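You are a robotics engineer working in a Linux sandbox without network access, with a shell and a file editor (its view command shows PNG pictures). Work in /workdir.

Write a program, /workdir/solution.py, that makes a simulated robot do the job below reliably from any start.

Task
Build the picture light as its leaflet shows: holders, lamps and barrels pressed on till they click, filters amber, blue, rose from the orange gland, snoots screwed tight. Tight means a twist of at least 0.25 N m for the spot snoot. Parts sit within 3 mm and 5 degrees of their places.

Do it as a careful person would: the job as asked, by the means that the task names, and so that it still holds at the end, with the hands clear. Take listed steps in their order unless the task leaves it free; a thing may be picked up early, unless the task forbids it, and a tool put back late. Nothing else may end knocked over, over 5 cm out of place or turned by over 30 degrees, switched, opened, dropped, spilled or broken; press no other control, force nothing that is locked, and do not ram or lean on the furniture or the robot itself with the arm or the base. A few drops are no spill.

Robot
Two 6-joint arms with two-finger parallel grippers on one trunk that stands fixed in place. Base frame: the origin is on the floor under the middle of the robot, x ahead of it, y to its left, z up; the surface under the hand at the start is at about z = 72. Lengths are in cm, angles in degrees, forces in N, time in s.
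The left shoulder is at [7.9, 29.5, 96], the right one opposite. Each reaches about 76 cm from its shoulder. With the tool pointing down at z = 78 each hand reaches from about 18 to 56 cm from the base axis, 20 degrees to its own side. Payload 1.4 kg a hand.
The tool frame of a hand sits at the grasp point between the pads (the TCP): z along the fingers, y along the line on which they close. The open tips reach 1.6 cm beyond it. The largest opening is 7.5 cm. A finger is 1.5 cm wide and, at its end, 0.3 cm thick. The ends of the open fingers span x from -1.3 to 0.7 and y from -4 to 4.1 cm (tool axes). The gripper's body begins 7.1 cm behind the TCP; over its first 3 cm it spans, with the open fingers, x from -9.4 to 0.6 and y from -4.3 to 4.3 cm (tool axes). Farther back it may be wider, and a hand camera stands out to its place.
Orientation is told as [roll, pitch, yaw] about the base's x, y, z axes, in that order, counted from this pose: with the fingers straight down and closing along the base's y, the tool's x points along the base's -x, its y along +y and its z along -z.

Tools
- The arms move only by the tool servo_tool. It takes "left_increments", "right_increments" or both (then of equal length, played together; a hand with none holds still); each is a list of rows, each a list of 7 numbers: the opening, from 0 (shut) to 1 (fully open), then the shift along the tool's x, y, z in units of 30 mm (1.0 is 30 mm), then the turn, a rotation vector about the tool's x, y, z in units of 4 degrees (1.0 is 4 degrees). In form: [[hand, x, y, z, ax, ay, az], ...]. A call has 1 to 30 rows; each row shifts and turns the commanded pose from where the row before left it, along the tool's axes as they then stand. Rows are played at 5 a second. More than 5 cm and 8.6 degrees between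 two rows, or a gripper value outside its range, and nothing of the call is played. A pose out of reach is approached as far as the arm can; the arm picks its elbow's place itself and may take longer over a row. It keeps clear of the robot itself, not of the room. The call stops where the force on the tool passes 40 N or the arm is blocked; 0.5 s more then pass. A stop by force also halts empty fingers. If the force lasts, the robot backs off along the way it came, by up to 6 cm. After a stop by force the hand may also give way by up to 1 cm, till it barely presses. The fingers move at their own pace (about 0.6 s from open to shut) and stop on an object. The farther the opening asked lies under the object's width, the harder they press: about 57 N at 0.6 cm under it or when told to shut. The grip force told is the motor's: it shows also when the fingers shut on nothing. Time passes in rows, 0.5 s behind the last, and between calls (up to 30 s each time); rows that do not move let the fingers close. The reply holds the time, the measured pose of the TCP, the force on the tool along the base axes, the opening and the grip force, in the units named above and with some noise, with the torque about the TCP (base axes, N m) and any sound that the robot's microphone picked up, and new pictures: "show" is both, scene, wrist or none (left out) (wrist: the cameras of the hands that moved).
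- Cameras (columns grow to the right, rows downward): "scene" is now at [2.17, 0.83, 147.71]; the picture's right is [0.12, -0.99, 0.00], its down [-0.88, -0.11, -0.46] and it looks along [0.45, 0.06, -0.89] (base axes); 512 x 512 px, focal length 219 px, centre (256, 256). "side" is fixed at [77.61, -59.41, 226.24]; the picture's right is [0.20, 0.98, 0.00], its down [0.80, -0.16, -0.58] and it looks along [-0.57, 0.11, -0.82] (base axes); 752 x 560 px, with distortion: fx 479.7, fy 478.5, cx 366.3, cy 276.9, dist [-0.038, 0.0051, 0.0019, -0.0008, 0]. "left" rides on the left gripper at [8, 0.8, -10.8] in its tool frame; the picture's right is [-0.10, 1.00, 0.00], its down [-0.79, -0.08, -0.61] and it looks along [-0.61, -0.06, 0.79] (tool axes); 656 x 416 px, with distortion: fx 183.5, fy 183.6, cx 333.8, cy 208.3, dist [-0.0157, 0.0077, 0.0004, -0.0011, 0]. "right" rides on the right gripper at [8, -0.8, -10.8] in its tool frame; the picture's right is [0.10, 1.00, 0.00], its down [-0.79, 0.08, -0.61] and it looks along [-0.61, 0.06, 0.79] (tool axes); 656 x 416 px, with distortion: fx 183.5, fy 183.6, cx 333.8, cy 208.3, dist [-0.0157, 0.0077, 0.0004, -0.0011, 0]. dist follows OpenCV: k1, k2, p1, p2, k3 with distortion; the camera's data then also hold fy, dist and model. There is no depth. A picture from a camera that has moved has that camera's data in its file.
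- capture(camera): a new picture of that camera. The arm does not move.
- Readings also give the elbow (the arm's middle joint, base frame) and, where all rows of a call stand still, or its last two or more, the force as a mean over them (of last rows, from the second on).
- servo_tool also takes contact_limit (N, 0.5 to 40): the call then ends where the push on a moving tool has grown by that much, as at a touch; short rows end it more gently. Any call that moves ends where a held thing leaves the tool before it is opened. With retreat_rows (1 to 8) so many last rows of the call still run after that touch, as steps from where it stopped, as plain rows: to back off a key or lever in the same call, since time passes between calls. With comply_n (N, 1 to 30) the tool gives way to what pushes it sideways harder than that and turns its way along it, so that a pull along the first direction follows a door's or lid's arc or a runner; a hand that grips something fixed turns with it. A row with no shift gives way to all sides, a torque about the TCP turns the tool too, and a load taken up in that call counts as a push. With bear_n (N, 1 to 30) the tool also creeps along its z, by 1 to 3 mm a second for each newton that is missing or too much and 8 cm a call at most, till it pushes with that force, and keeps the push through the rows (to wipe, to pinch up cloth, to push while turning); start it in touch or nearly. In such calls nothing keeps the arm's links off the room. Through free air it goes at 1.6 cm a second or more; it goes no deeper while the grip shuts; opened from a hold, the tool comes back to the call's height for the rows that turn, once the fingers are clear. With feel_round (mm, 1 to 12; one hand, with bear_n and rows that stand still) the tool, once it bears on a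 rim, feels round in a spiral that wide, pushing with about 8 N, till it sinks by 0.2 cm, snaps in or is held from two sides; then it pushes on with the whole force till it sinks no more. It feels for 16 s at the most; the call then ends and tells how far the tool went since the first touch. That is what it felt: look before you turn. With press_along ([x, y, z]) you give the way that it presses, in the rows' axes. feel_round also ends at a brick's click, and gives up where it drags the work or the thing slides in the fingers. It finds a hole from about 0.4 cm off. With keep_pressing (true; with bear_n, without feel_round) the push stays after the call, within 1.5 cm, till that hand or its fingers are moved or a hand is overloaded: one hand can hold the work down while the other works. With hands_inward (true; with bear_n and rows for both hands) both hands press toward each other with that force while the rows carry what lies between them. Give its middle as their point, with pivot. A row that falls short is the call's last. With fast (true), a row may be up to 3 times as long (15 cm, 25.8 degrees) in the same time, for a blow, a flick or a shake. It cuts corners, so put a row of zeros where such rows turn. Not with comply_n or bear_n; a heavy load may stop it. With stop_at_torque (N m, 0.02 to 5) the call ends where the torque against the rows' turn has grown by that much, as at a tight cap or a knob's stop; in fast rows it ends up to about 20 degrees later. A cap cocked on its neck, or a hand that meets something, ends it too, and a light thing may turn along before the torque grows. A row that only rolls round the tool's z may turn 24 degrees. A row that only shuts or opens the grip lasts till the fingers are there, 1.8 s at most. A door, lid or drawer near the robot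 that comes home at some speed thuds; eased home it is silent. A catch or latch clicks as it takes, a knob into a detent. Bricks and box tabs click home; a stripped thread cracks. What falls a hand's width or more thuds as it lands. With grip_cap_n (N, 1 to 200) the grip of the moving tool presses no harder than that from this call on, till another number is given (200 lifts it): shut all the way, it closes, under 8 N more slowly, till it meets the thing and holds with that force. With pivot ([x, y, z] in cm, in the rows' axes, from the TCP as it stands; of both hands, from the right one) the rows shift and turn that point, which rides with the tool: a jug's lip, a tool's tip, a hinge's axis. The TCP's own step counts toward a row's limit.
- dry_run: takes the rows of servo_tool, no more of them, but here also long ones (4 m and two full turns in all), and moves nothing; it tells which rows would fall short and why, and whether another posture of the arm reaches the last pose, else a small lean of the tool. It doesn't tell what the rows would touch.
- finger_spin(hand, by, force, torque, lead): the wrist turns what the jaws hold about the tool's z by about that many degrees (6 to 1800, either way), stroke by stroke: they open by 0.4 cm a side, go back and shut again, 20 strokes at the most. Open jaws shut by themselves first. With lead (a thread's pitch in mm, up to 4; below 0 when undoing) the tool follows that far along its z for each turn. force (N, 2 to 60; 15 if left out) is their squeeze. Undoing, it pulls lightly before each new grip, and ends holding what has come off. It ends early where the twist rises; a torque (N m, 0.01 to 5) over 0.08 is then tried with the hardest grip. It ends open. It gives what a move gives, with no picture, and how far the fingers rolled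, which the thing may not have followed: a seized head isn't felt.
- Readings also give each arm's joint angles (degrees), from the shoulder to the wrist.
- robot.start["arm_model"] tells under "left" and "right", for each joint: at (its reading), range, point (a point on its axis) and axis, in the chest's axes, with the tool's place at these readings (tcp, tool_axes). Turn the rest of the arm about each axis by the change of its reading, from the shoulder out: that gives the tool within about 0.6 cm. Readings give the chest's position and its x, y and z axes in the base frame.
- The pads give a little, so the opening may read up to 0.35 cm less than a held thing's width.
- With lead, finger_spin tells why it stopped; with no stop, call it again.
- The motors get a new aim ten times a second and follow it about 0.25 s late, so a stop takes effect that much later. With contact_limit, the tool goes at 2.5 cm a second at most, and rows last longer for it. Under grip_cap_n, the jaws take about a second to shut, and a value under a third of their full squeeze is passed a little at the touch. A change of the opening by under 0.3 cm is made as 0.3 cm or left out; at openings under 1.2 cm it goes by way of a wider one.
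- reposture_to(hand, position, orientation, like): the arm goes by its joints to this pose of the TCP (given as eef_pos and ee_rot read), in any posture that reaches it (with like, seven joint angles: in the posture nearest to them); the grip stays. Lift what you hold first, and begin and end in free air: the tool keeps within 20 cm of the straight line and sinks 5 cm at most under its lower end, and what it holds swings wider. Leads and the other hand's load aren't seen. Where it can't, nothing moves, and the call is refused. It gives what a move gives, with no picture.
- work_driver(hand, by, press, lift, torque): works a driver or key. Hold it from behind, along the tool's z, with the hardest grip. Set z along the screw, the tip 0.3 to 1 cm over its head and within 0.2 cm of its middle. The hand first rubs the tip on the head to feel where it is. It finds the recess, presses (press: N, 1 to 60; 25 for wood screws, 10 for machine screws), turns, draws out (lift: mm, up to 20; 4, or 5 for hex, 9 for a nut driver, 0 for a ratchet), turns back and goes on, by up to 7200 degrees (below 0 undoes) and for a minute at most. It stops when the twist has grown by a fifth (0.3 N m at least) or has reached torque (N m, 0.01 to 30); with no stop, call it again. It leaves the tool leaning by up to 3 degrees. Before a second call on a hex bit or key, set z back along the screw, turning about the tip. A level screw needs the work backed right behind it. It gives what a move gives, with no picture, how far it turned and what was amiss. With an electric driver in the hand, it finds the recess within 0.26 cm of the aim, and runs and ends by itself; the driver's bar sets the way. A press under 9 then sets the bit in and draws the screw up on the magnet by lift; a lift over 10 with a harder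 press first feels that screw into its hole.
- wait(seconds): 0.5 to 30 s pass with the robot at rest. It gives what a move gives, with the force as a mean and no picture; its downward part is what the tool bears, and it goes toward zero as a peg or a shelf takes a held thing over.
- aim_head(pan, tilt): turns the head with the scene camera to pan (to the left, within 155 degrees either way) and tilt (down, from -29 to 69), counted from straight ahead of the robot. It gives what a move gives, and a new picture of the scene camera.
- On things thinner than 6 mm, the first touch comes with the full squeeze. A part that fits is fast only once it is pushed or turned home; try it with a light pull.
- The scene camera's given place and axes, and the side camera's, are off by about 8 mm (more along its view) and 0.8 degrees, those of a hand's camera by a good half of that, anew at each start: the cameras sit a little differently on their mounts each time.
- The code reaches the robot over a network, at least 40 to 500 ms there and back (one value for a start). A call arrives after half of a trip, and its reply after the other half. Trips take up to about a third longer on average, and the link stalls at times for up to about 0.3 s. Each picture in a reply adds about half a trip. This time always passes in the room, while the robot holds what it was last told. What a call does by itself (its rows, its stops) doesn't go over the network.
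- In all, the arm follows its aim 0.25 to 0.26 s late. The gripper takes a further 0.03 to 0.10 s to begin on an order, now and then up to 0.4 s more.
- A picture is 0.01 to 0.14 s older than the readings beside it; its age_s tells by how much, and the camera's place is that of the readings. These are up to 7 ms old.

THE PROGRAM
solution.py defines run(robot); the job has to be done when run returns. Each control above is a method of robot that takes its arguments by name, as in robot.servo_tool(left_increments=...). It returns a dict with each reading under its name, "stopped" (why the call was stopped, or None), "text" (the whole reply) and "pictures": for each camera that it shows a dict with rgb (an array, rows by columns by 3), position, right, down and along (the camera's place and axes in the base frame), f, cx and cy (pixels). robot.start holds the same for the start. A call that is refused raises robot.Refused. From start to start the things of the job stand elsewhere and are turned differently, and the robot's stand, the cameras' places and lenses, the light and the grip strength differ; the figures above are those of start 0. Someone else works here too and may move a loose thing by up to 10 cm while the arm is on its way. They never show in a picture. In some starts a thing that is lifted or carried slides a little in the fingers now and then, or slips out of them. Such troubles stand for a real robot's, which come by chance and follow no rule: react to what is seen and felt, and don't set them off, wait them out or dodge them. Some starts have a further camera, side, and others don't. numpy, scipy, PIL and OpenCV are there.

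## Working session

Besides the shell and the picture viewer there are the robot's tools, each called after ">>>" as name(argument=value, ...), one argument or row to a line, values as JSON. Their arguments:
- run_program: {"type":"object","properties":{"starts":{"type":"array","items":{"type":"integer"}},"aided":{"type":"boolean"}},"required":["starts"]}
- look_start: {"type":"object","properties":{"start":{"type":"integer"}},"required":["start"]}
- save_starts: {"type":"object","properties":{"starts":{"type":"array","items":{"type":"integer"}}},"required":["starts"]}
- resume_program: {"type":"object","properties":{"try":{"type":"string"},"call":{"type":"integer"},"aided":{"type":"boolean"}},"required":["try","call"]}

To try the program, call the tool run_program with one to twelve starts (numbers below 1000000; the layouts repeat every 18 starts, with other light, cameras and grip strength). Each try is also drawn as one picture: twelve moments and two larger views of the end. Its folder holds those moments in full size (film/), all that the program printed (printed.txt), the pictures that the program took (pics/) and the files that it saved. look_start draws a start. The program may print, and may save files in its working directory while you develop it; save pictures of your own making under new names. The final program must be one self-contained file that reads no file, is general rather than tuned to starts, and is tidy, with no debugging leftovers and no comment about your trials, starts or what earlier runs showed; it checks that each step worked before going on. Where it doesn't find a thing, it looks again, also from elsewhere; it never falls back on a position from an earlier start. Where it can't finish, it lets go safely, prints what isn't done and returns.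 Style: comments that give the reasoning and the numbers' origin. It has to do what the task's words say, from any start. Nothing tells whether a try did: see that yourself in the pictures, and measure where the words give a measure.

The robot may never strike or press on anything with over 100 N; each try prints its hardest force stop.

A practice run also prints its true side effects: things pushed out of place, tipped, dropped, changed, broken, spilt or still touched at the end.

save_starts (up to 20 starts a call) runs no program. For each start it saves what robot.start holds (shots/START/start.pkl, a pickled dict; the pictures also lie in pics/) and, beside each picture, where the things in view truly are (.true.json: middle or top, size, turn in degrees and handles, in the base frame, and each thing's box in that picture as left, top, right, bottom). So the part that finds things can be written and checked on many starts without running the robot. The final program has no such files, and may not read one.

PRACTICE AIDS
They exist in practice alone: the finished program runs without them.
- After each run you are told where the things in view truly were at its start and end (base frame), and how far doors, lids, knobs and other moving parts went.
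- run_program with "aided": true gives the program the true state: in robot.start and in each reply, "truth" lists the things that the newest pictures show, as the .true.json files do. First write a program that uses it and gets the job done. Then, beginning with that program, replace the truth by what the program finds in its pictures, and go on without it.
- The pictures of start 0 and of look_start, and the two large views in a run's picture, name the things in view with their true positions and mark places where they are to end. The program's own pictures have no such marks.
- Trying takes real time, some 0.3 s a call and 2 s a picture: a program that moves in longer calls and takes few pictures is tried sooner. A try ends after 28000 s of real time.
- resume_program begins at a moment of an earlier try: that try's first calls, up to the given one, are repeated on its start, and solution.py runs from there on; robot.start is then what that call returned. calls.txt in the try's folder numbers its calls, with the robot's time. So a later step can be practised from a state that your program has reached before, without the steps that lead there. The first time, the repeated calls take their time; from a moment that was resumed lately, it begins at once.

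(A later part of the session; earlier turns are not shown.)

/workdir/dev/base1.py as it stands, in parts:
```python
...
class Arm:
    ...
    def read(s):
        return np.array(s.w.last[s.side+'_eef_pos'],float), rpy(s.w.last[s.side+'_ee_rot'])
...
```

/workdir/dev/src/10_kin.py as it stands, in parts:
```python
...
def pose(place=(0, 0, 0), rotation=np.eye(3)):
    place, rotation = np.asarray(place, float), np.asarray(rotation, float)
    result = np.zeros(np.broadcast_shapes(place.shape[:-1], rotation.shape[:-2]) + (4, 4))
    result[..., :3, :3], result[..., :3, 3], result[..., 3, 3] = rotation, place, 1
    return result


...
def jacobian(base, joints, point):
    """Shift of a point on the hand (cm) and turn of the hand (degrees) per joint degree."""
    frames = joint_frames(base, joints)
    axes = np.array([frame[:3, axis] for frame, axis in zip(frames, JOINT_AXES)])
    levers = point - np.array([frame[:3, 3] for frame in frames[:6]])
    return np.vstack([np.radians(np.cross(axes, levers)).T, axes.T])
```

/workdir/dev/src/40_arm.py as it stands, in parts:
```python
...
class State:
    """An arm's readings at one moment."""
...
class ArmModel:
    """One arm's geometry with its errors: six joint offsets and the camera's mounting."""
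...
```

View /workdir/start0/pics/000_scene.png

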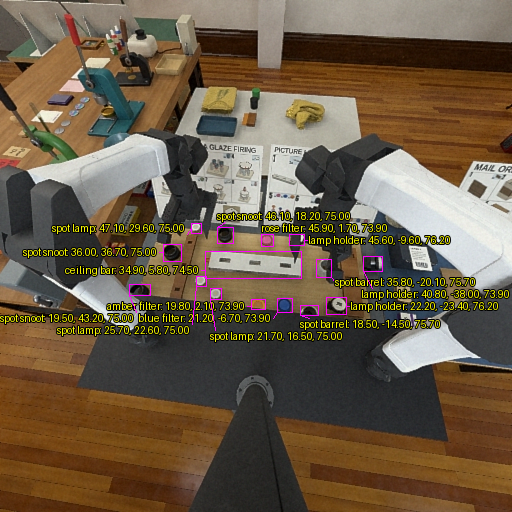

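```bash
cd /workdir; python3 dev/lay2.py 0 1 2 3 4 5 6 7 8 9 10 11 12 13 14 15 16 17 | cut -c1-220 | head -150; cat dev/lay2.py
```

```text
start 0 16 ['scene', 'right', 'left', 'side'] [32.74, 22.28, 95.44] [25.15, -10.17, 101.33] [0.01, 0.0, 96.03] [7.0, 62.8] [  2.17   0.83 147.71] 218.8 183.5
   amber filter  [4.7, 4.7, 1.4] 19.8,2.1 z73.2 y-14
   blue filter   [4.7, 4.7, 1.4] 21.2,-6.7 z73.2 y89
   ceiling bar   [34.8, 6.8, 2.6] 34.9,5.8 z73.2 y-89
   lamp holder   [5.2, 5.0, 6.0] 22.2,-23.4 z73.2 y-104 | 40.8,-38.0 z70.5 y178 TILT68 | 45.6,-9.6 z73.2 y-64
   rose filter   [4.7, 4.7, 1.4] 45.9,1.7 z73.2 y-91
   spot barrel   [5.0, 5.0, 5.0] 18.5,-14.5 z73.2 y82 | 35.8,-20.1 z73.2 y172 | 46.1,-23.7 z73.2 y-113
   spot lamp     [3.5, 3.5, 3.5] 21.7,16.5 z73.2 y169 | 25.7,22.6 z73.2 y7 | 47.1,29.6 z73.2 y62
   spot snoot    [5.7, 5.7, 3.6] 19.5,43.2 z73.2 y11 | 36.0,36.7 z73.2 y105 | 46.1,18.2 z73.2 y43
start 1 16 ['scene', 'right', 'left', 'side'] [28.79, 17.24, 99.68] [26.67, -6.3, 95.56] [-0.02, 0.0, 96.0] None [ 93.43  -9.57 210.58] 398.2 183.5
   amber filter  [4.7, 4.7, 1.4] 37.4,-14.3 z73.2 y-2
   blue filter   [4.7, 4.7, 1.4] 31.4,-2.6 z73.2 y70
   ceiling bar   [34.8, 6.8, 2.6] 46.3,7.6 z73.2 y95
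   lamp holder   [5.2, 5.0, 6.0] 28.7,-24.7 z73.2 y-20 | 46.1,-36.0 z73.2 y164 | 47.2,-25.0 z73.1 y-117 TILT2
   rose filter   [4.7, 4.7, 1.4] 24.3,5.0 z73.2 y133
   spot barrel   [5.0, 5.0, 5.0] 28.7,-12.9 z73.2 y116 | 35.9,7.1 z73.2 y119 | 48.6,-14.0 z73.2 y3
   spot lamp     [3.5, 3.5, 3.5] 24.2,20.2 z73.2 y-142 | 30.9,45.7 z70.8 y-180 TILT68 | 36.9,25.9 z73.2 y-144
   spot snoot    [5.7, 5.7, 3.6] 24.5,37.9 z73.2 y-171 | 38.6,40.5 z73.2 y180 | 51.2,40.7 z73.2 y-45
start 2 16 ['scene', 'right', 'left', 'side'] [25.63, 9.9, 100.43] [31.69, -10.53, 97.58] [-0.0, -0.0, 96.0] None [-106.51 -257.77  229.47] 641.1 183.5
   amber filter  [4.7, 4.7, 1.4] 39.7,-5.0 z73.2 y-83
   blue filter   [4.7, 4.7, 1.4] 34.6,-14.9 z73.2 y1
   ceiling bar   [34.8, 6.8, 2.6] 49.2,-1.8 z73.2 y-92
   lamp holder   [5.2, 5.0, 6.0] 36.6,-44.4 z70.8 y134 TILT84 | 46.0,-45.7 z70.5 y178 TILT68 | 60.8,-18.1 z73.2 y-19
   rose filter   [4.7, 4.7, 1.4] 40.6,8.2 z73.2 y99
   spot barrel   [5.0, 5.0, 5.0] 32.8,-23.3 z73.2 y161 | 46.0,-28.1 z73.2 y-92 | 58.4,-29.2 z73.2 y-121
   spot lamp     [3.5, 3.5, 3.5] 38.7,15.2 z73.2 y-124 | 59.4,14.1 z73.2 y-118 | 60.9,1.3 z73.2 y122
   spot snoot    [5.7, 5.7, 3.6] 35.1,35.5 z73.2 y80 | 46.4,31.4 z73.2 y168 | 54.9,33.8 z73.2 y169
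start 3 16 ['scene', 'right', 'left', 'side'] [28.6, 17.25, 99.09] [31.72, -9.73, 95.57] [0.01, 0.0, 96.0] None [126.96  12.81 229.3 ] 468.7 183.5
   amber filter  [4.7, 4.7, 1.4] 37.9,-1.8 z73.2 y17
   blue filter   [4.7, 4.7, 1.4] 60.7,-14.2 z73.2 y167
   ceiling bar   [34.8, 6.8, 2.6] 50.0,1.0 z73.2 y-91
   lamp holder   [5.2, 5.0, 6.0] 39.0,-18.2 z73.2 y-12 | 42.1,-26.9 z71.7 y6 TILT68 | 60.8,-44.9 z71.9 y-84 TILT92
   rose filter   [4.7, 4.7, 1.4] 39.8,16.3 z73.2 y-142
   spot barrel   [5.0, 5.0, 5.0] 37.1,5.4 z73.2 y-11 | 46.2,-21.0 z73.2 y88 | 54.6,-24.9 z73.2 y-118
   spot lamp     [3.5, 3.5, 3.5] 32.5,13.2 z73.2 y18 | 51.0,21.5 z71.7 y21 TILT68 | 62.8,14.5 z73.2 y-168
   spot snoot    [5.7, 5.7, 3.6] 37.8,37.1 z73.2 y-169 | 50.4,41.4 z72.0 y87 TILT19 | 59.1,35.1 z73.2 y-66
start 4 16 ['scene', 'right', 'left', 'side'] [30.76, 13.17, 95.48] [30.87, -12.7, 100.17] [-0.01, -0.01, 96.0] None [-119.5  -315.71  210.41] 703.4 183.5
   amber filter  [4.7, 4.7, 1.4] 56.2,19.9 z73.2 y-113
   blue filter   [4.7, 4.7, 1.4] 32.2,-12.3 z73.2 y166
   ceiling bar   [34.8, 6.8, 2.6] 45.2,6.3 z73.2 y-89
   lamp holder   [5.2, 5.0, 6.0] 33.7,-29.3 z73.3 y-89 | 40.8,-19.3 z73.2 y88 | 48.1,-21.4 z73.2 y113
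   rose filter   [4.7, 4.7, 1.4] 31.8,3.0 z73.2 y58
   spot barrel   [5.0, 5.0, 5.0] 29.3,-22.0 z73.2 y117 | 54.6,-11.2 z73.2 y48 | 57.2,-19.4 z73.2 y38
   spot lamp     [3.5, 3.5, 3.5] 30.9,24.3 z73.2 y-36 | 41.2,26.9 z72.0 y-170 TILT68 | 55.8,7.8 z73.2 y34
   spot snoot    [5.7, 5.7, 3.6] 28.5,45.9 z71.6 y-27 TILT19 | 42.1,39.8 z73.2 y-179 | 53.4,42.1 z73.2 y-24
start 5 16 ['scene', 'right', 'left', 'side'] [31.47, 11.89, 95.46] [35.18, -17.9, 95.51] [-0.01, 0.01, 96.0] None [101.09 -43.53 214.26] 345.8 183.5
   amber filter  [4.7, 4.7, 1.4] 33.0,4.7 z73.2 y34
   blue filter   [4.7, 4.7, 1.4] 35.4,14.9 z73.2 y102
   ceiling bar   [34.8, 6.8, 2.6] 43.7,0.4 z73.2 y-93
   lamp holder   [5.2, 5.0, 6.0] 32.0,-3.4 z73.2 y66 | 39.4,-34.9 z73.3 y-93 | 55.0,-17.9 z73.2 y66
   rose filter   [4.7, 4.7, 1.4] 31.7,-16.8 z73.2 y-95
   spot barrel   [5.0, 5.0, 5.0] 28.9,-45.3 z70.9 y-3 TILT90 | 38.6,-24.1 z73.2 y-7 | 51.4,-30.0 z73.2 y-159
   spot lamp     [3.5, 3.5, 3.5] 34.8,21.3 z73.2 y95 | 48.9,33.4 z73.2 y76 | 56.6,21.0 z73.2 y28
   spot snoot    [5.7, 5.7, 3.6] 41.2,40.7 z71.6 y-128 TILT22 | 54.5,9.9 z73.2 y149 | 56.0,34.6 z73.2 y166
start 6 16 ['scene', 'right', 'left', 'side'] [30.47, 14.32, 98.78] [35.32, -17.3, 95.55] [0.02, -0.01, 95.99] None [ 77.55  29.23 216.47] 301.4 183.5
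   amber filter  [4.7, 4.7, 1.4] 61.6,0.6 z73.2 y171
   blue filter   [4.7, 4.7, 1.4] 38.5,10.0 z73.2 y-108
   ceiling bar   [34.8, 6.8, 2.6] 52.4,0.2 z73.2 y-90
   lamp holder   [5.2, 5.0, 6.0] 40.3,-35.1 z73.3 y-90 | 49.4,-44.1 z70.5 y-172 TILT68 | 65.5,-42.7 z70.8 y-131 TILT83
   rose filter   [4.7, 4.7, 1.4] 39.2,29.7 z73.2 y13
   spot barrel   [5.0, 5.0, 5.0] 37.4,-13.8 z73.2 y104 | 40.4,-22.0 z73.2 y150 | 49.9,-26.2 z73.2 y-90
   spot lamp     [3.5, 3.5, 3.5] 40.5,-0.7 z73.2 y15 | 45.3,19.2 z73.2 y-11 | 64.4,18.2 z73.2 y33
   spot snoot    [5.7, 5.7, 3.6] 40.4,40.2 z71.7 y71 TILT24 | 50.0,33.8 z73.2 y180 | 60.6,36.0 z73.2 y-140
start 7 16 ['scene', 'right', 'left', 'side'] [37.77, 24.23, 95.53] [27.86, -44.34, 99.81] [-0.0, -0.01, 95.99] None [ 96.58 -54.85 223.3 ] 320.5 183.5
   amber filter  [4.7, 4.7, 1.4] 52.2,-20.2 z73.2 y117
   blue filter   [4.7, 4.7, 1.4] 61.0,-12.8 z73.2 y77
   ceiling bar   [34.8, 6.8, 2.6] 51.0,5.9 z73.2 y-90
   lamp holder   [5.2, 5.0, 6.0] 39.9,-23.4 z73.2 y-20 | 43.5,-38.3 z70.5 y-7 TILT68 | 64.7,-38.9 z70.5 y-97 TILT68
   rose filter   [4.7, 4.7, 1.4] 34.4,5.8 z73.2 y-33
   spot barrel   [5.0, 5.0, 5.0] 41.2,-15.2 z73.2 y28 | 58.6,3.0 z73.2 y-88 | 63.3,-22.5 z73.2 y78
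   spot lamp     [3.5, 3.5, 3.5] 42.0,23.7 z73.2 y-57 | 42.5,-1.5 z73.2 y112 | 63.2,29.1 z73.2 y-93
   spot snoot    [5.7, 5.7, 3.6] 34.7,24.1 z73.2 y-101 | 44.0,43.8 z73.2 y-109 | 62.3,37.7 z73.2 y-176
start 8 16 ['scene', 'right', 'left', 'side'] [34.19, 36.59, 95.49] [26.82, -3.43, 95.64] [-0.01, -0.01, 96.01] None [ 92.03  43.17 178.3 ] 361.6 183.5
   amber filter  [4.7, 4.7, 1.4] 19.8,14.0 z73.2 y-179
   blue filter   [4.7, 4.7, 1.4] 35.3,-11.9 z73.2 y178
   ceiling bar   [34.8, 6.8, 2.6] 36.0,10.9 z73.2 y-90
   lamp holder   [5.2, 5.0, 6.0] 19.8,-7.2 z73.2 y106 | 45.0,-15.5 z73.2 y-110 | 48.6,-24.2 z73.2 y180 TILT2
   rose filter   [4.7, 4.7, 1.4] 44.6,21.8 z73.2 y-157
   spot barrel   [5.0, 5.0, 5.0] 42.6,-31.8 z71.9 y82 TILT21 | 44.0,-2.9 z73.2 y-100 | 45.1,7.4 z73.2 y151
   spot lamp     [3.5, 3.5, 3.5] 20.9,24.0 z73.2 y12 | 28.1,31.6 z72.0 y-175 TILT68 | 33.5,36.0 z73.4 y-90
   spot snoot    [5.7, 5.7, 3.6] 20.5,47.1 z73.2 y131 | 32.4,51.3 z71.6 y-31 TILT19 | 47.4,43.3 z73.2 y128
start 9 16 ['scene', 'right', 'left', 'side'] [34.5, 19.59, 95.5] [35.51, -16.91, 95.51] [0.0, 0.0, 96.0] None [ 93.9   -1.69 222.52] 373.3 183.5
   amber filter  [4.7, 4.7, 1.4] 39.5,-14.9 z73.2 y-96
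   blue filter   [4.7, 4.7, 1.4] 65.9,-14.3 z73.2 y-70
   ceiling bar   [34.8, 6.8, 2.6] 54.6,1.8 z73.2 y-92
   lamp holder   [5.2, 5.0, 6.0] 38.3,-47.5 z72.0 y-92 TILT180 | 49.0,-20.1 z73.2 y-176 | 58.5,-21.6 z73.2 y-178
   rose filter   [4.7, 4.7, 1.4] 39.7,9.6 z73.2 y74
   spot barrel   [5.0, 5.0, 5.0] 39.7,-26.3 z73.2 y-97 | 43.6,-6.7 z73.2 y28 | 63.8,1.5 z73.2 y-52
   spot lamp     [3.5, 3.5, 3.5] 37.8,23.5 z73.2 y-18 | 44.0,23.6 z73.2 y-17 | 62.6,12.8 z73.2 y-164
   spot snoot    [5.7, 5.7, 3.6] 42.3,37.4 z73.2 y-132 | 56.6,36.6 z73.2 y124 | 64.8,19.9 z73.2 y-12
start 10 16 ['scene', 'right', 'left', 'side'] [31.11, 24.53, 95.46] [27.0, -4.57, 95.45] [0.0, 0.0, 95.98] None [ 96.87  32.   184.81] 381.1 183.5
   amber filter  [4.7, 4.7, 1.4] 23.0,6.9 z73.2 y177
   blue filter   [4.7, 4.7, 1.4] 47.5,18.7 z73.2 y-180
   ceiling bar   [34.8, 6.8, 2.6] 39.5,7.9 z73.2 y-90
   lamp holder   [5.2, 5.0, 6.0] 25.0,-11.2 z73.2 y-117 | 41.1,-36.5 z70.5 y-153 TILT68 | 46.7,-19.9 z71.7 y-23 TILT68
   rose filter   [4.7, 4.7, 1.4] 29.9,2.5 z73.2 y20
   spot barrel   [5.0, 5.0, 5.0] 47.8,4.8 z73.2 y-158 | 51.1,-14.8 z73.2 y175 | 52.2,-34.4 z71.9 y104 TILT20
   spot lamp     [3.5, 3.5, 3.5] 20.3,32.7 z72.0 y-180 TILT97 | 28.7,23.9 z73.2 y149 | 50.0,24.9 z73.2 y95
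   spot snoot    [5.7, 5.7, 3.6] 23.3,41.5 z73.2 y145 | 38.4,44.4 z73.2 y-76 | 46.2,41.6 z73.2 y-180
start 11 16 ['scene', 'right', 'left', 'side'] [30.17, 14.24, 101.1] [30.6, -13.03, 95.62] [0.0, -0.0, 96.02] None [109.06 -40.19 196.85] 367.1 183.5
   amber filter  [4.7, 4.7, 1.4] 32.4,-8.0 z73.2 y-178
   blue filter   [4.7, 4.7, 1.4] 29.7,-16.3 z73.2 y-144
   ceiling bar   [34.8, 6.8, 2.6] 43.9,-2.3 z73.2 y-88
   lamp holder   [5.2, 5.0, 6.0] 37.2,-45.3 z70.5 y-8 TILT68 | 50.7,-36.1 z73.3 y-89 | 53.3,-23.8 z73.2 y130
   rose filter   [4.7, 4.7, 1.4] 31.7,14.5 z73.2 y29
   spot barrel   [5.0, 5.0, 5.0] 28.4,-29.4 z73.2 y45 | 43.1,-24.3 z73.2 y-160 | 54.9,-8.3 z73.2 y50
   spot lamp     [3.5, 3.5, 3.5] 31.3,6.4 z73.2 y43 | 40.6,19.4 z73.2 y120 | 52.5,12.3 z73.2 y-106
   spot snoot    [5.7, 5.7, 3.6] 30.5,32.6 z73.2 y-179 | 40.0,32.7 z73.2 y-179 | 52.7,19.5 z73.2 y11
start 12 16 ['scene', 'right', 'left', 'side'] [30.88, 12.05, 95.55] [25.01, -10.39, 101.82] [-0.0, 0.0, 95.99] None [106.08  87.57 179.31] 500.6 183.5
   amber filter  [4.7, 4.7, 1.4] 55.2,4.7 z73.2 y18
   blue filter   [4.7, 4.7, 1.4] 27.9,-3.3 z73.2 y-94
   ceiling bar   [34.8, 6.8, 2.6] 44.9,1.0 z73.2 y-89
   lamp holder   [5.2, 5.0, 6.0] 33.7,-34.7 z73.3 y-89 | 47.5,-49.8 z72.0 y109 TILT180 | 53.7,-25.8 z73.2 y-103
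   rose filter   [4.7, 4.7, 1.4] 35.6,14.9 z73.2 y169
   spot barrel   [5.0, 5.0, 5.0] 31.2,-24.7 z73.2 y172 | 43.2,-24.1 z73.2 y-35 | 56.4,-17.2 z73.2 y49
   spot lamp     [3.5, 3.5, 3.5] 28.8,10.0 z73.2 y48 | 56.5,24.6 z73.2 y-86 | 56.6,14.5 z73.2 y-44
   spot snoot    [5.7, 5.7, 3.6] 31.8,36.5 z73.2 y-10 | 40.8,41.3 z71.6 y-121 TILT20 | 54.7,34.6 z73.2 y-141
start 13 16 ['scene', 'right', 'left', 'side'] [30.96, 12.36, 95.44] [34.37, -19.29, 95.52] [0.0, -0.0, 96.01] None [ 98.31  43.72 146.7 ] 420.0 183.5
   amber filter  [4.7, 4.7, 1.4] 31.0,-2.8 z73.2 y9
   blue filter   [4.7, 4.7, 1.4] 23.7,-12.5 z73.2 y44
   ceiling bar   [34.8, 6.8, 2.6] 38.5,-3.4 z73.2 y-93
   lamp holder   [5.2, 5.0, 6.0] 24.8,-38.2 z73.3 y-93 | 34.2,-38.6 z73.3 y-93 | 44.4,-49.0 z70.5 y10 TILT68
   rose filter   [4.7, 4.7, 1.4] 29.8,16.7 z73.2 y-92
   spot barrel   [5.0, 5.0, 5.0] 23.0,-23.8 z73.2 y20 | 39.9,-28.5 z73.2 y-159 | 47.6,-14.8 z73.2 y130
   spot lamp     [3.5, 3.5, 3.5] 23.8,26.3 z73.2 y52 | 46.8,21.3 z73.4 y-93 | 49.1,33.6 z73.2 y42
   spot snoot    [5.7, 5.7, 3.6] 31.7,32.5 z73.2 y-95 | 41.8,28.1 z73.2 y-5 | 49.7,8.3 z73.2 y-39
start 14 16 ['scene', 'right', 'left', 'side'] [30.27, 13.9, 98.46] [27.3, -44.94, 95.25] [-0.0, 0.0, 95.99] None [119.82 -32.68 188.72] 317.0 183.5
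   amber filter  [4.7, 4.7, 1.4] 55.9,-11.4 z73.2 y-169
   blue filter   [4.7, 4.7, 1.4] 32.0,-7.0 z73.2 y-155
   ceiling bar   [34.8, 6.8, 2.6] 45.2,0.9 z73.2 y-89
   lamp holder   [5.2, 5.0, 6.0] 29.6,-39.3 z73.2 y-67 | 45.4,-44.0 z70.5 y-32 TILT69 | 57.4,-23.7 z73.2 y-63
   rose filter   [4.7, 4.7, 1.4] 32.1,4.8 z73.2 y67
   spot barrel   [5.0, 5.0, 5.0] 32.8,-19.7 z73.2 y-69 | 38.2,-28.4 z73.2 y-32 | 56.5,3.4 z73.2 y-85
   spot lamp     [3.5, 3.5, 3.5] 30.9,17.8 z73.2 y-66 | 55.2,12.3 z73.2 y106 | 55.4,43.5 z70.8 y-168 TILT68
   spot snoot    [5.7, 5.7, 3.6] 33.3,37.4 z73.2 y-2 | 41.7,40.7 z72.0 y90 TILT24 | 55.7,19.6 z73.2 y-95
start 15 16 ['scene', 'right', 'left', 'side'] [30.87, 12.31, 95.53] [30.19, -13.8, 95.51] [-0.01, 0.0, 96.0] None [ 67.5  -15.93 229.26] 362.2 183.5
   amber filter  [4.7, 4.7, 1.4] 47.0,-17.3 z73.2 y-99
   blue filter   [4.7, 4.7, 1.4] 19.2,-2.7 z73.2 y-129
   ceiling bar   [34.8, 6.8, 2.6] 35.6,-2.1 z73.2 y-91
   lamp holder   [5.2, 5.0, 6.0] 22.8,-37.2 z73.3 y-91 | 34.4,-56.5 z70.8 y169 TILT95 | 41.8,-37.6 z73.3 y-91
   rose filter   [4.7, 4.7, 1.4] 47.6,15.2 z73.2 y-168
   spot barrel   [5.0, 5.0, 5.0] 22.1,-24.4 z73.2 y128 | 32.6,-24.2 z73.2 y-47 | 43.1,-28.2 z73.2 y118
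   spot lamp     [3.5, 3.5, 3.5] 25.2,12.8 z73.2 y79 | 29.3,1.3 z73.2 y0 | 35.8,26.2 z73.2 y-154
   spot snoot    [5.7, 5.7, 3.6] 24.4,31.8 z73.2 y179 | 33.2,33.8 z73.2 y171 | 42.2,35.9 z73.2 y115
start 16 16 ['scene', 'right', 'left', 'side'] [31.58, 10.31, 95.58] [33.36, -21.01, 95.46] [-0.0, 0.0, 95.99] None [ -1.95 119.08 158.55] 408.5 183.5
   amber filter  [4.7, 4.7, 1.4] 28.6,1.8 z73.2 y-167
   blue filter   [4.7, 4.7, 1.4] 26.0,-9.6 z73.2 y64
   ceiling bar   [34.8, 6.8, 2.6] 40.7,6.0 z73.2 y-92
   lamp holder   [5.2, 5.0, 6.0] 27.7,-29.0 z73.3 y-92 | 51.5,-7.5 z73.2 y46 | 54.7,-38.3 z70.5 y149 TILT68
   rose filter   [4.7, 4.7, 1.4] 49.9,1.4 z73.2 y-96
import json,glob,pickle
import sys
for s in map(int,sys.argv[1:]):
    th={}
    for f in glob.glob(f'shots/{s}/pics/*.true.json'):
        for t in json.load(open(f))['things']:
            th[(t['name'],tuple(t['centre']))]=t
    d=pickle.load(open(f'shots/{s}/start.pkl','rb'))
    print('start',s,len(th),list(d['pictures']),d['left_eef_pos'],d['right_eef_pos'],d['chest position'],d.get('head pan, tilt'), d['pictures']['scene']['position'],d['pictures']['scene']['f'],d['pictures']['left']['f'])
    by={}
    for k,t in sorted(th.items()):
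        by.setdefault(t['name'],[]).append(t)
    for n,l in by.items():
        print('   %-13s'%n,l[0]['size'],' | '.join('%.1f,%.1f z%.1f y%d%s'%(t['centre'][0],t['centre'][1],t['foot_top_z'][0],t['yaw'],(' TILT%d'%t['tilt'] if t['tilt'] else '')) for t in l))
```

```bash
cd /workdir; ls runs runs/*/ | head -80; cat dev/tagm.py; cat dev/mont.py; python3 - <<E
import pickle
log=pickle.load(open('runs/008_start0/log.pkl','rb'))
for i,e in enumerate(log):
    if e['rep'].get('pictures') and i: print(i,e['fn'],e.get('tag'),list(e['rep']['pictures']),end=' ; ')
E
```

```text
runs:
002_start3
003_start0
005_start0
006_start0
007_start0
008_start0

runs/002_start3/:
pics

runs/003_start0/:
calls.txt
film
film.png
pics
printed.txt
solution.py

runs/005_start0/:
calls.txt
film
film.png
log.pkl
pics
printed.txt
solution.py

runs/006_start0/:
calls.txt
film
film.png
log.pkl
pics
printed.txt
solution.py

runs/007_start0/:
calls.txt
film
film.png
log.pkl
pics
printed.txt
solution.py

runs/008_start0/:
calls.txt
film
film.png
log.pkl
out.txt
pics
printed.txt
solution.py
import sys,pickle
from PIL import Image, ImageDraw
# tagm.py run out cols scale crop tag[,tag]|idx,idx
run,out,cols,scale,crop,tags=sys.argv[1:7]; cols=int(cols); scale=float(scale); tags=tags.split(',')
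log=pickle.load(open(run+'/log.pkl','rb')); ims=[]
for i,e in enumerate(log):
    if e.get('tag') in tags or str(i) in tags:
        for side,c in e['rep'].get('pictures',{}).items():
            if side not in('left','right'): continue
            im=Image.fromarray(c['rgb'])
            if crop!='-': im=im.crop(tuple(int(x) for x in crop.split(',')))
            im=im.resize((int(im.width*scale),int(im.height*scale)),Image.LANCZOS)
            ImageDraw.Draw(im).text((3,3),f'{i} {side}',fill=(0,255,0)); ims.append(im)
w=max(i.width for i in ims);h=max(i.height for i in ims)
W=Image.new('RGB',(w*cols,h*((len(ims)+cols-1)//cols)))
for i,im in enumerate(ims): W.paste(im,((i%cols)*w,(i//cols)*h))
W.save(out)
import sys
from PIL import Image, ImageDraw
# mont.py out cols scale crop(x0,y0,x1,y1|-) rot files...
out,cols,scale,crop,rot=sys.argv[1:6]; cols=int(cols); scale=float(scale)
ims=[]
for f in sys.argv[6:]:
    im=Image.open(f).convert('RGB')
    if crop!='-': im=im.crop(tuple(int(x) for x in crop.split(',')))
    if rot=='1': im=im.rotate(180)
    im=im.resize((int(im.width*scale),int(im.height*scale)),Image.LANCZOS)
    ImageDraw.Draw(im).text((3,3),f.split('/')[-1],fill=(0,255,0)); ims.append(im)
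w=max(i.width for i in ims);h=max(i.height for i in ims)
W=Image.new('RGB',(w*cols,h*((len(ims)+cols-1)//cols)))
for i,im in enumerate(ims): W.paste(im,((i%cols)*w,(i//cols)*h))
W.save(out)
4 servo_tool holder ['right'] ; 6 servo_tool holder ['right'] ; 7 servo_tool holder ['right'] ; 8 servo_tool holder ['right'] ; 13 servo_tool holder ['left'] ; 15 capture holder ['left'] ; 17 capture holder ['left'] ; 19 capture holder ['left'] ; 21 capture holder ['left'] ; 36 servo_tool barrel ['right'] ; 38 servo_tool barrel ['right'] ; 39 servo_tool barrel ['right'] ; 40 servo_tool barrel ['right'] ; 45 servo_tool barrel ['left'] ; 47 capture barrel ['left'] ; 49 capture barrel ['left'] ; 51 capture barrel ['left'] ; 53 capture barrel ['left'] ; 68 servo_tool filter ['right'] ; 70 servo_tool filter ['right'] ; 71 servo_tool filter ['right'] ; 72 servo_tool filter ['right'] ; 77 servo_tool filter ['left'] ; 79 capture filter ['left'] ; 81 capture filter ['left'] ; 83 capture filter ['left'] ; 85 capture filter ['left'] ; 100 servo_tool lamp ['left'] ; 102 servo_tool lamp ['left'] ; 103 servo_tool lamp ['left'] ; 104 servo_tool lamp ['left'] ; 109 servo_tool lamp ['right'] ; 111 capture lamp ['right'] ; 113 capture lamp ['right'] ; 115 capture lamp ['right'] ; 117 capture lamp ['right'] ; 132 servo_tool snoot ['left'] ; 134 servo_tool snoot ['left'] ; 135 servo_tool snoot ['left'] ; 136 servo_tool snoot ['left'] ; 141 servo_tool snoot ['right'] ; 143 capture snoot ['right'] ; 145 capture snoot ['right'] ; 147 capture snoot ['right'] ; 149 capture snoot ['right'] ; 164 servo_tool hand ['left'] ; 166 capture hand ['left'] ; 168 capture hand ['left'] ; 170 capture hand ['left'] ; 172 capture hand ['left'] ; 
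```

```bash
cd /workdir; python3 dev/tagm.py runs/008_start0 dev/m.png 4 2.2 230,60,440,260 4,7,13,15,17,19,21,100,103,109,111,113,115,117,36,39; ls runs/003_start0/pics | head -50
```

```text
000_left.json
000_left.png
000_right.json
000_right.png
000_scene.json
000_scene.png
000_side.json
000_side.png
002_right.json
002_right.png
003_right.json
003_right.png
005_right.json
005_right.png
006_right.json
006_right.png
007_right.json
007_right.png
009_right.json
009_right.png
010_right.json
010_right.png
012_right.json
012_right.png
013_right.json
013_right.png
014_right.json
014_right.png
016_right.json
016_right.png
017_right.json
017_right.png
018_right.json
018_right.png
021_left.json
021_left.png
023_left.json
023_left.png
024_left.json
024_left.png
025_left.json
025_left.png
```

View /workdir/dev/m.png

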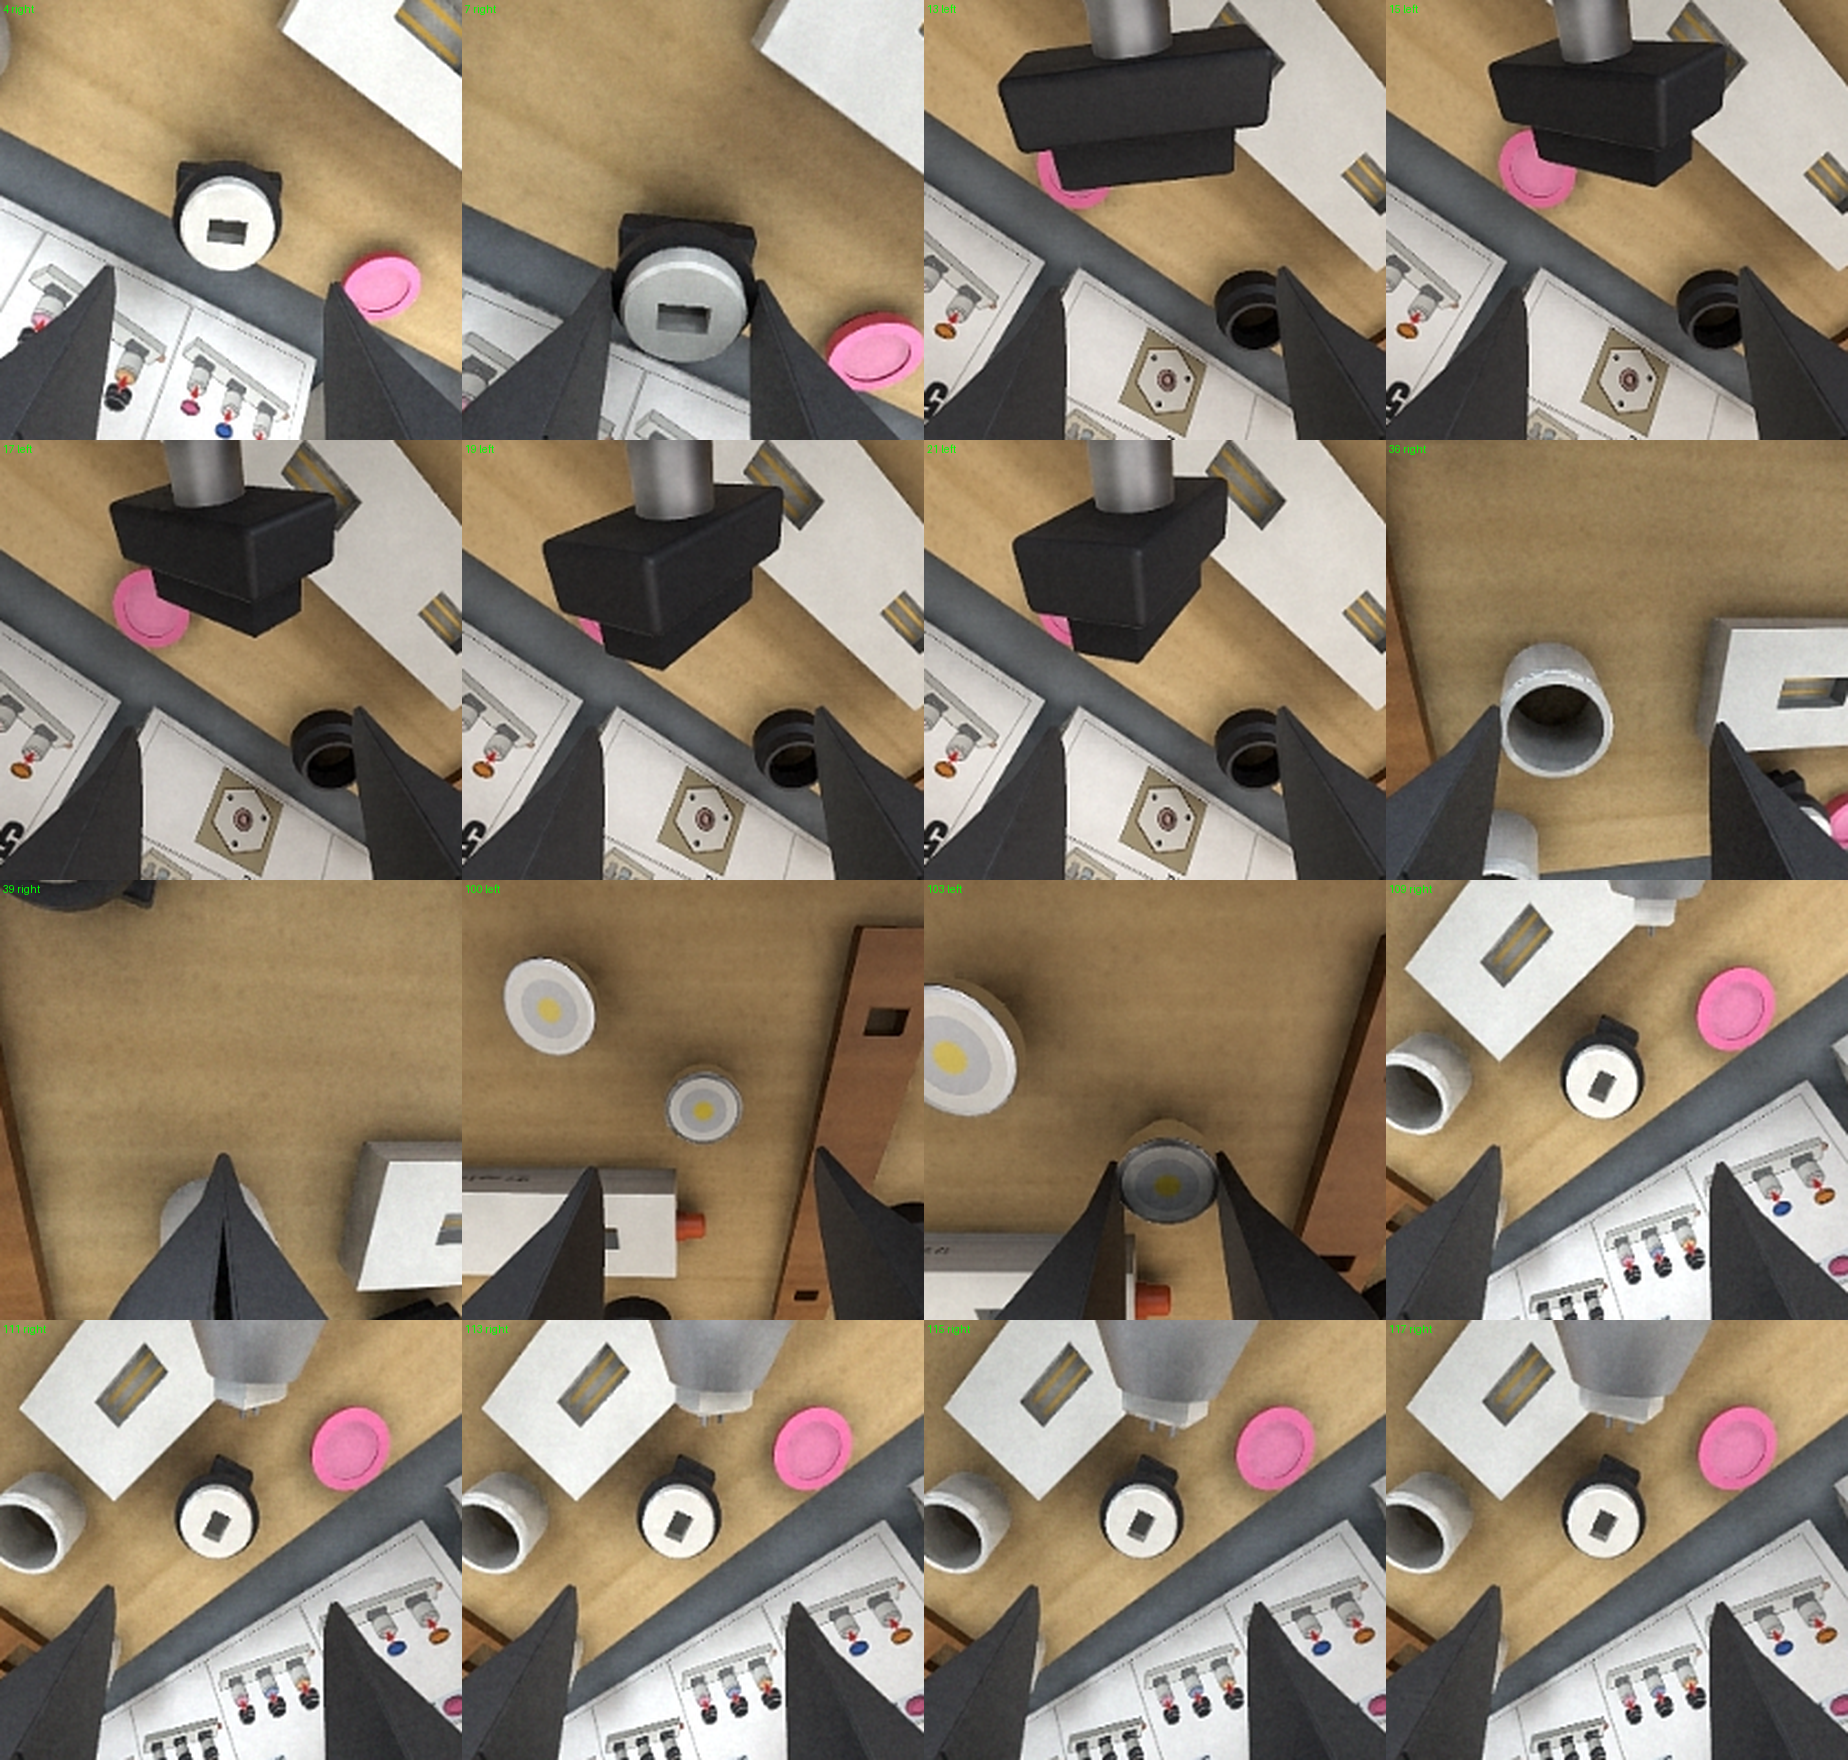

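```bash
cd /workdir; cat dev/stiff.py; cat > dev/lagfit.py <<'E'
exec(open('/workdir/dev/lib.py').read())
log=pickle.load(open('runs/005_start0/log.pkl','rb'))
for side in('left','right'):
    arm=ArmModel(side,log[0]['rep']);A=[];B=[]
    for e in log[1:]:
        if e['fn']!='servo_tool':continue
        s=State(side,arm.base,e['rep'],pose(*e['cmd'][side][:2]))
        J=jacobian(arm.base,s.joints,s.read[:3,3])
        F=np.array(e['rep'][side+'_contact_force'])
        tau=np.degrees(J[:3].T)@F/100+J[3:].T@s.torque
        A.append(tau);B.append(s.lag)
    A=np.array(A);B=np.array(B)
    for k in range(6):
        M=np.c_[A[:,k],np.ones(len(A))];c=np.linalg.lstsq(M,B[:,k],rcond=None)[0]
        print(side,k,c.round(3),'res',np.std(B[:,k]-M@c).round(3),'of',np.std(B[:,k]).round(3),len(A))
E
python3 dev/lagfit.py
```

```text
import pickle,sys; sys.path.insert(0,'dev')
from kin import *
np.set_printoptions(precision=2,suppress=True)
log=pickle.load(open(sys.argv[1],'rb'))
for side in ('left','right'):
    X=[];Y=[]
    for e in log[1:]:
        r=e['rep'];p,R,g=e['cmd'][side]
        qc=ik(side,R,p);q=ik(side,rpy(r[side+'_ee_rot']),np.array(r[side+'_eef_pos']))
        if qc is None: continue
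        T,F=fk(side,q,True)
        J=np.array([np.r_[np.cross(a,T[:3,3]-o)/100,a] for o,a in F])
        X.append(np.radians(q-qc));Y.append(J@np.r_[r[side+'_contact_force'],r[side+'_torque']])
    X=np.array(X);Y=np.array(Y)
    for j in range(6):
        c=np.polyfit(X[:,j],Y[:,j],1);print(side,j,c,'res',np.std(Y[:,j]-np.polyval(c,X[:,j])).round(3),'sd',Y[:,j].std().round(2))
print(log[100]['rep'].keys()); print(log[100]['rep']['pictures']['right'].keys())
left 0 [-0.43 -0.  ] res 0.163 of 0.18 168
left 1 [0.98 0.22] res 0.453 of 0.548 168
left 2 [-0.51 -0.31] res 0.207 of 0.45 168
left 3 [0.32 0.5 ] res 0.327 of 0.373 168
left 4 [ 0.48 -0.1 ] res 0.343 of 0.347 168
left 5 [-1.25 -0.17] res 0.303 of 0.318 168
right 0 [-0.31  0.15] res 0.191 of 0.204 168
right 1 [-0.29  0.31] res 1.026 of 1.04 168
right 2 [-0.55  0.01] res 0.336 of 0.605 168
right 3 [-0.13 -0.  ] res 0.654 of 0.66 168
right 4 [-0.12 -0.12] res 0.436 of 0.436 168
right 5 [-2.61  0.3 ] res 0.4 of 0.461 168
```

```bash
cd /workdir; python3 dev/mont.py dev/m.png 4 0.75 - 1 $(for s in 1 2 3 5 6 7 9 10 14 15; do echo shots/$s/pics/*left.png shots/$s/pics/*right.png; done); ls shots/1/pics
```

```text
000_left.json
000_left.png
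000_left.true.json
000_right.json
000_right.png
000_right.true.json
000_scene.json
000_scene.png
000_scene.true.json
000_side.json
000_side.png
000_side.true.json
```

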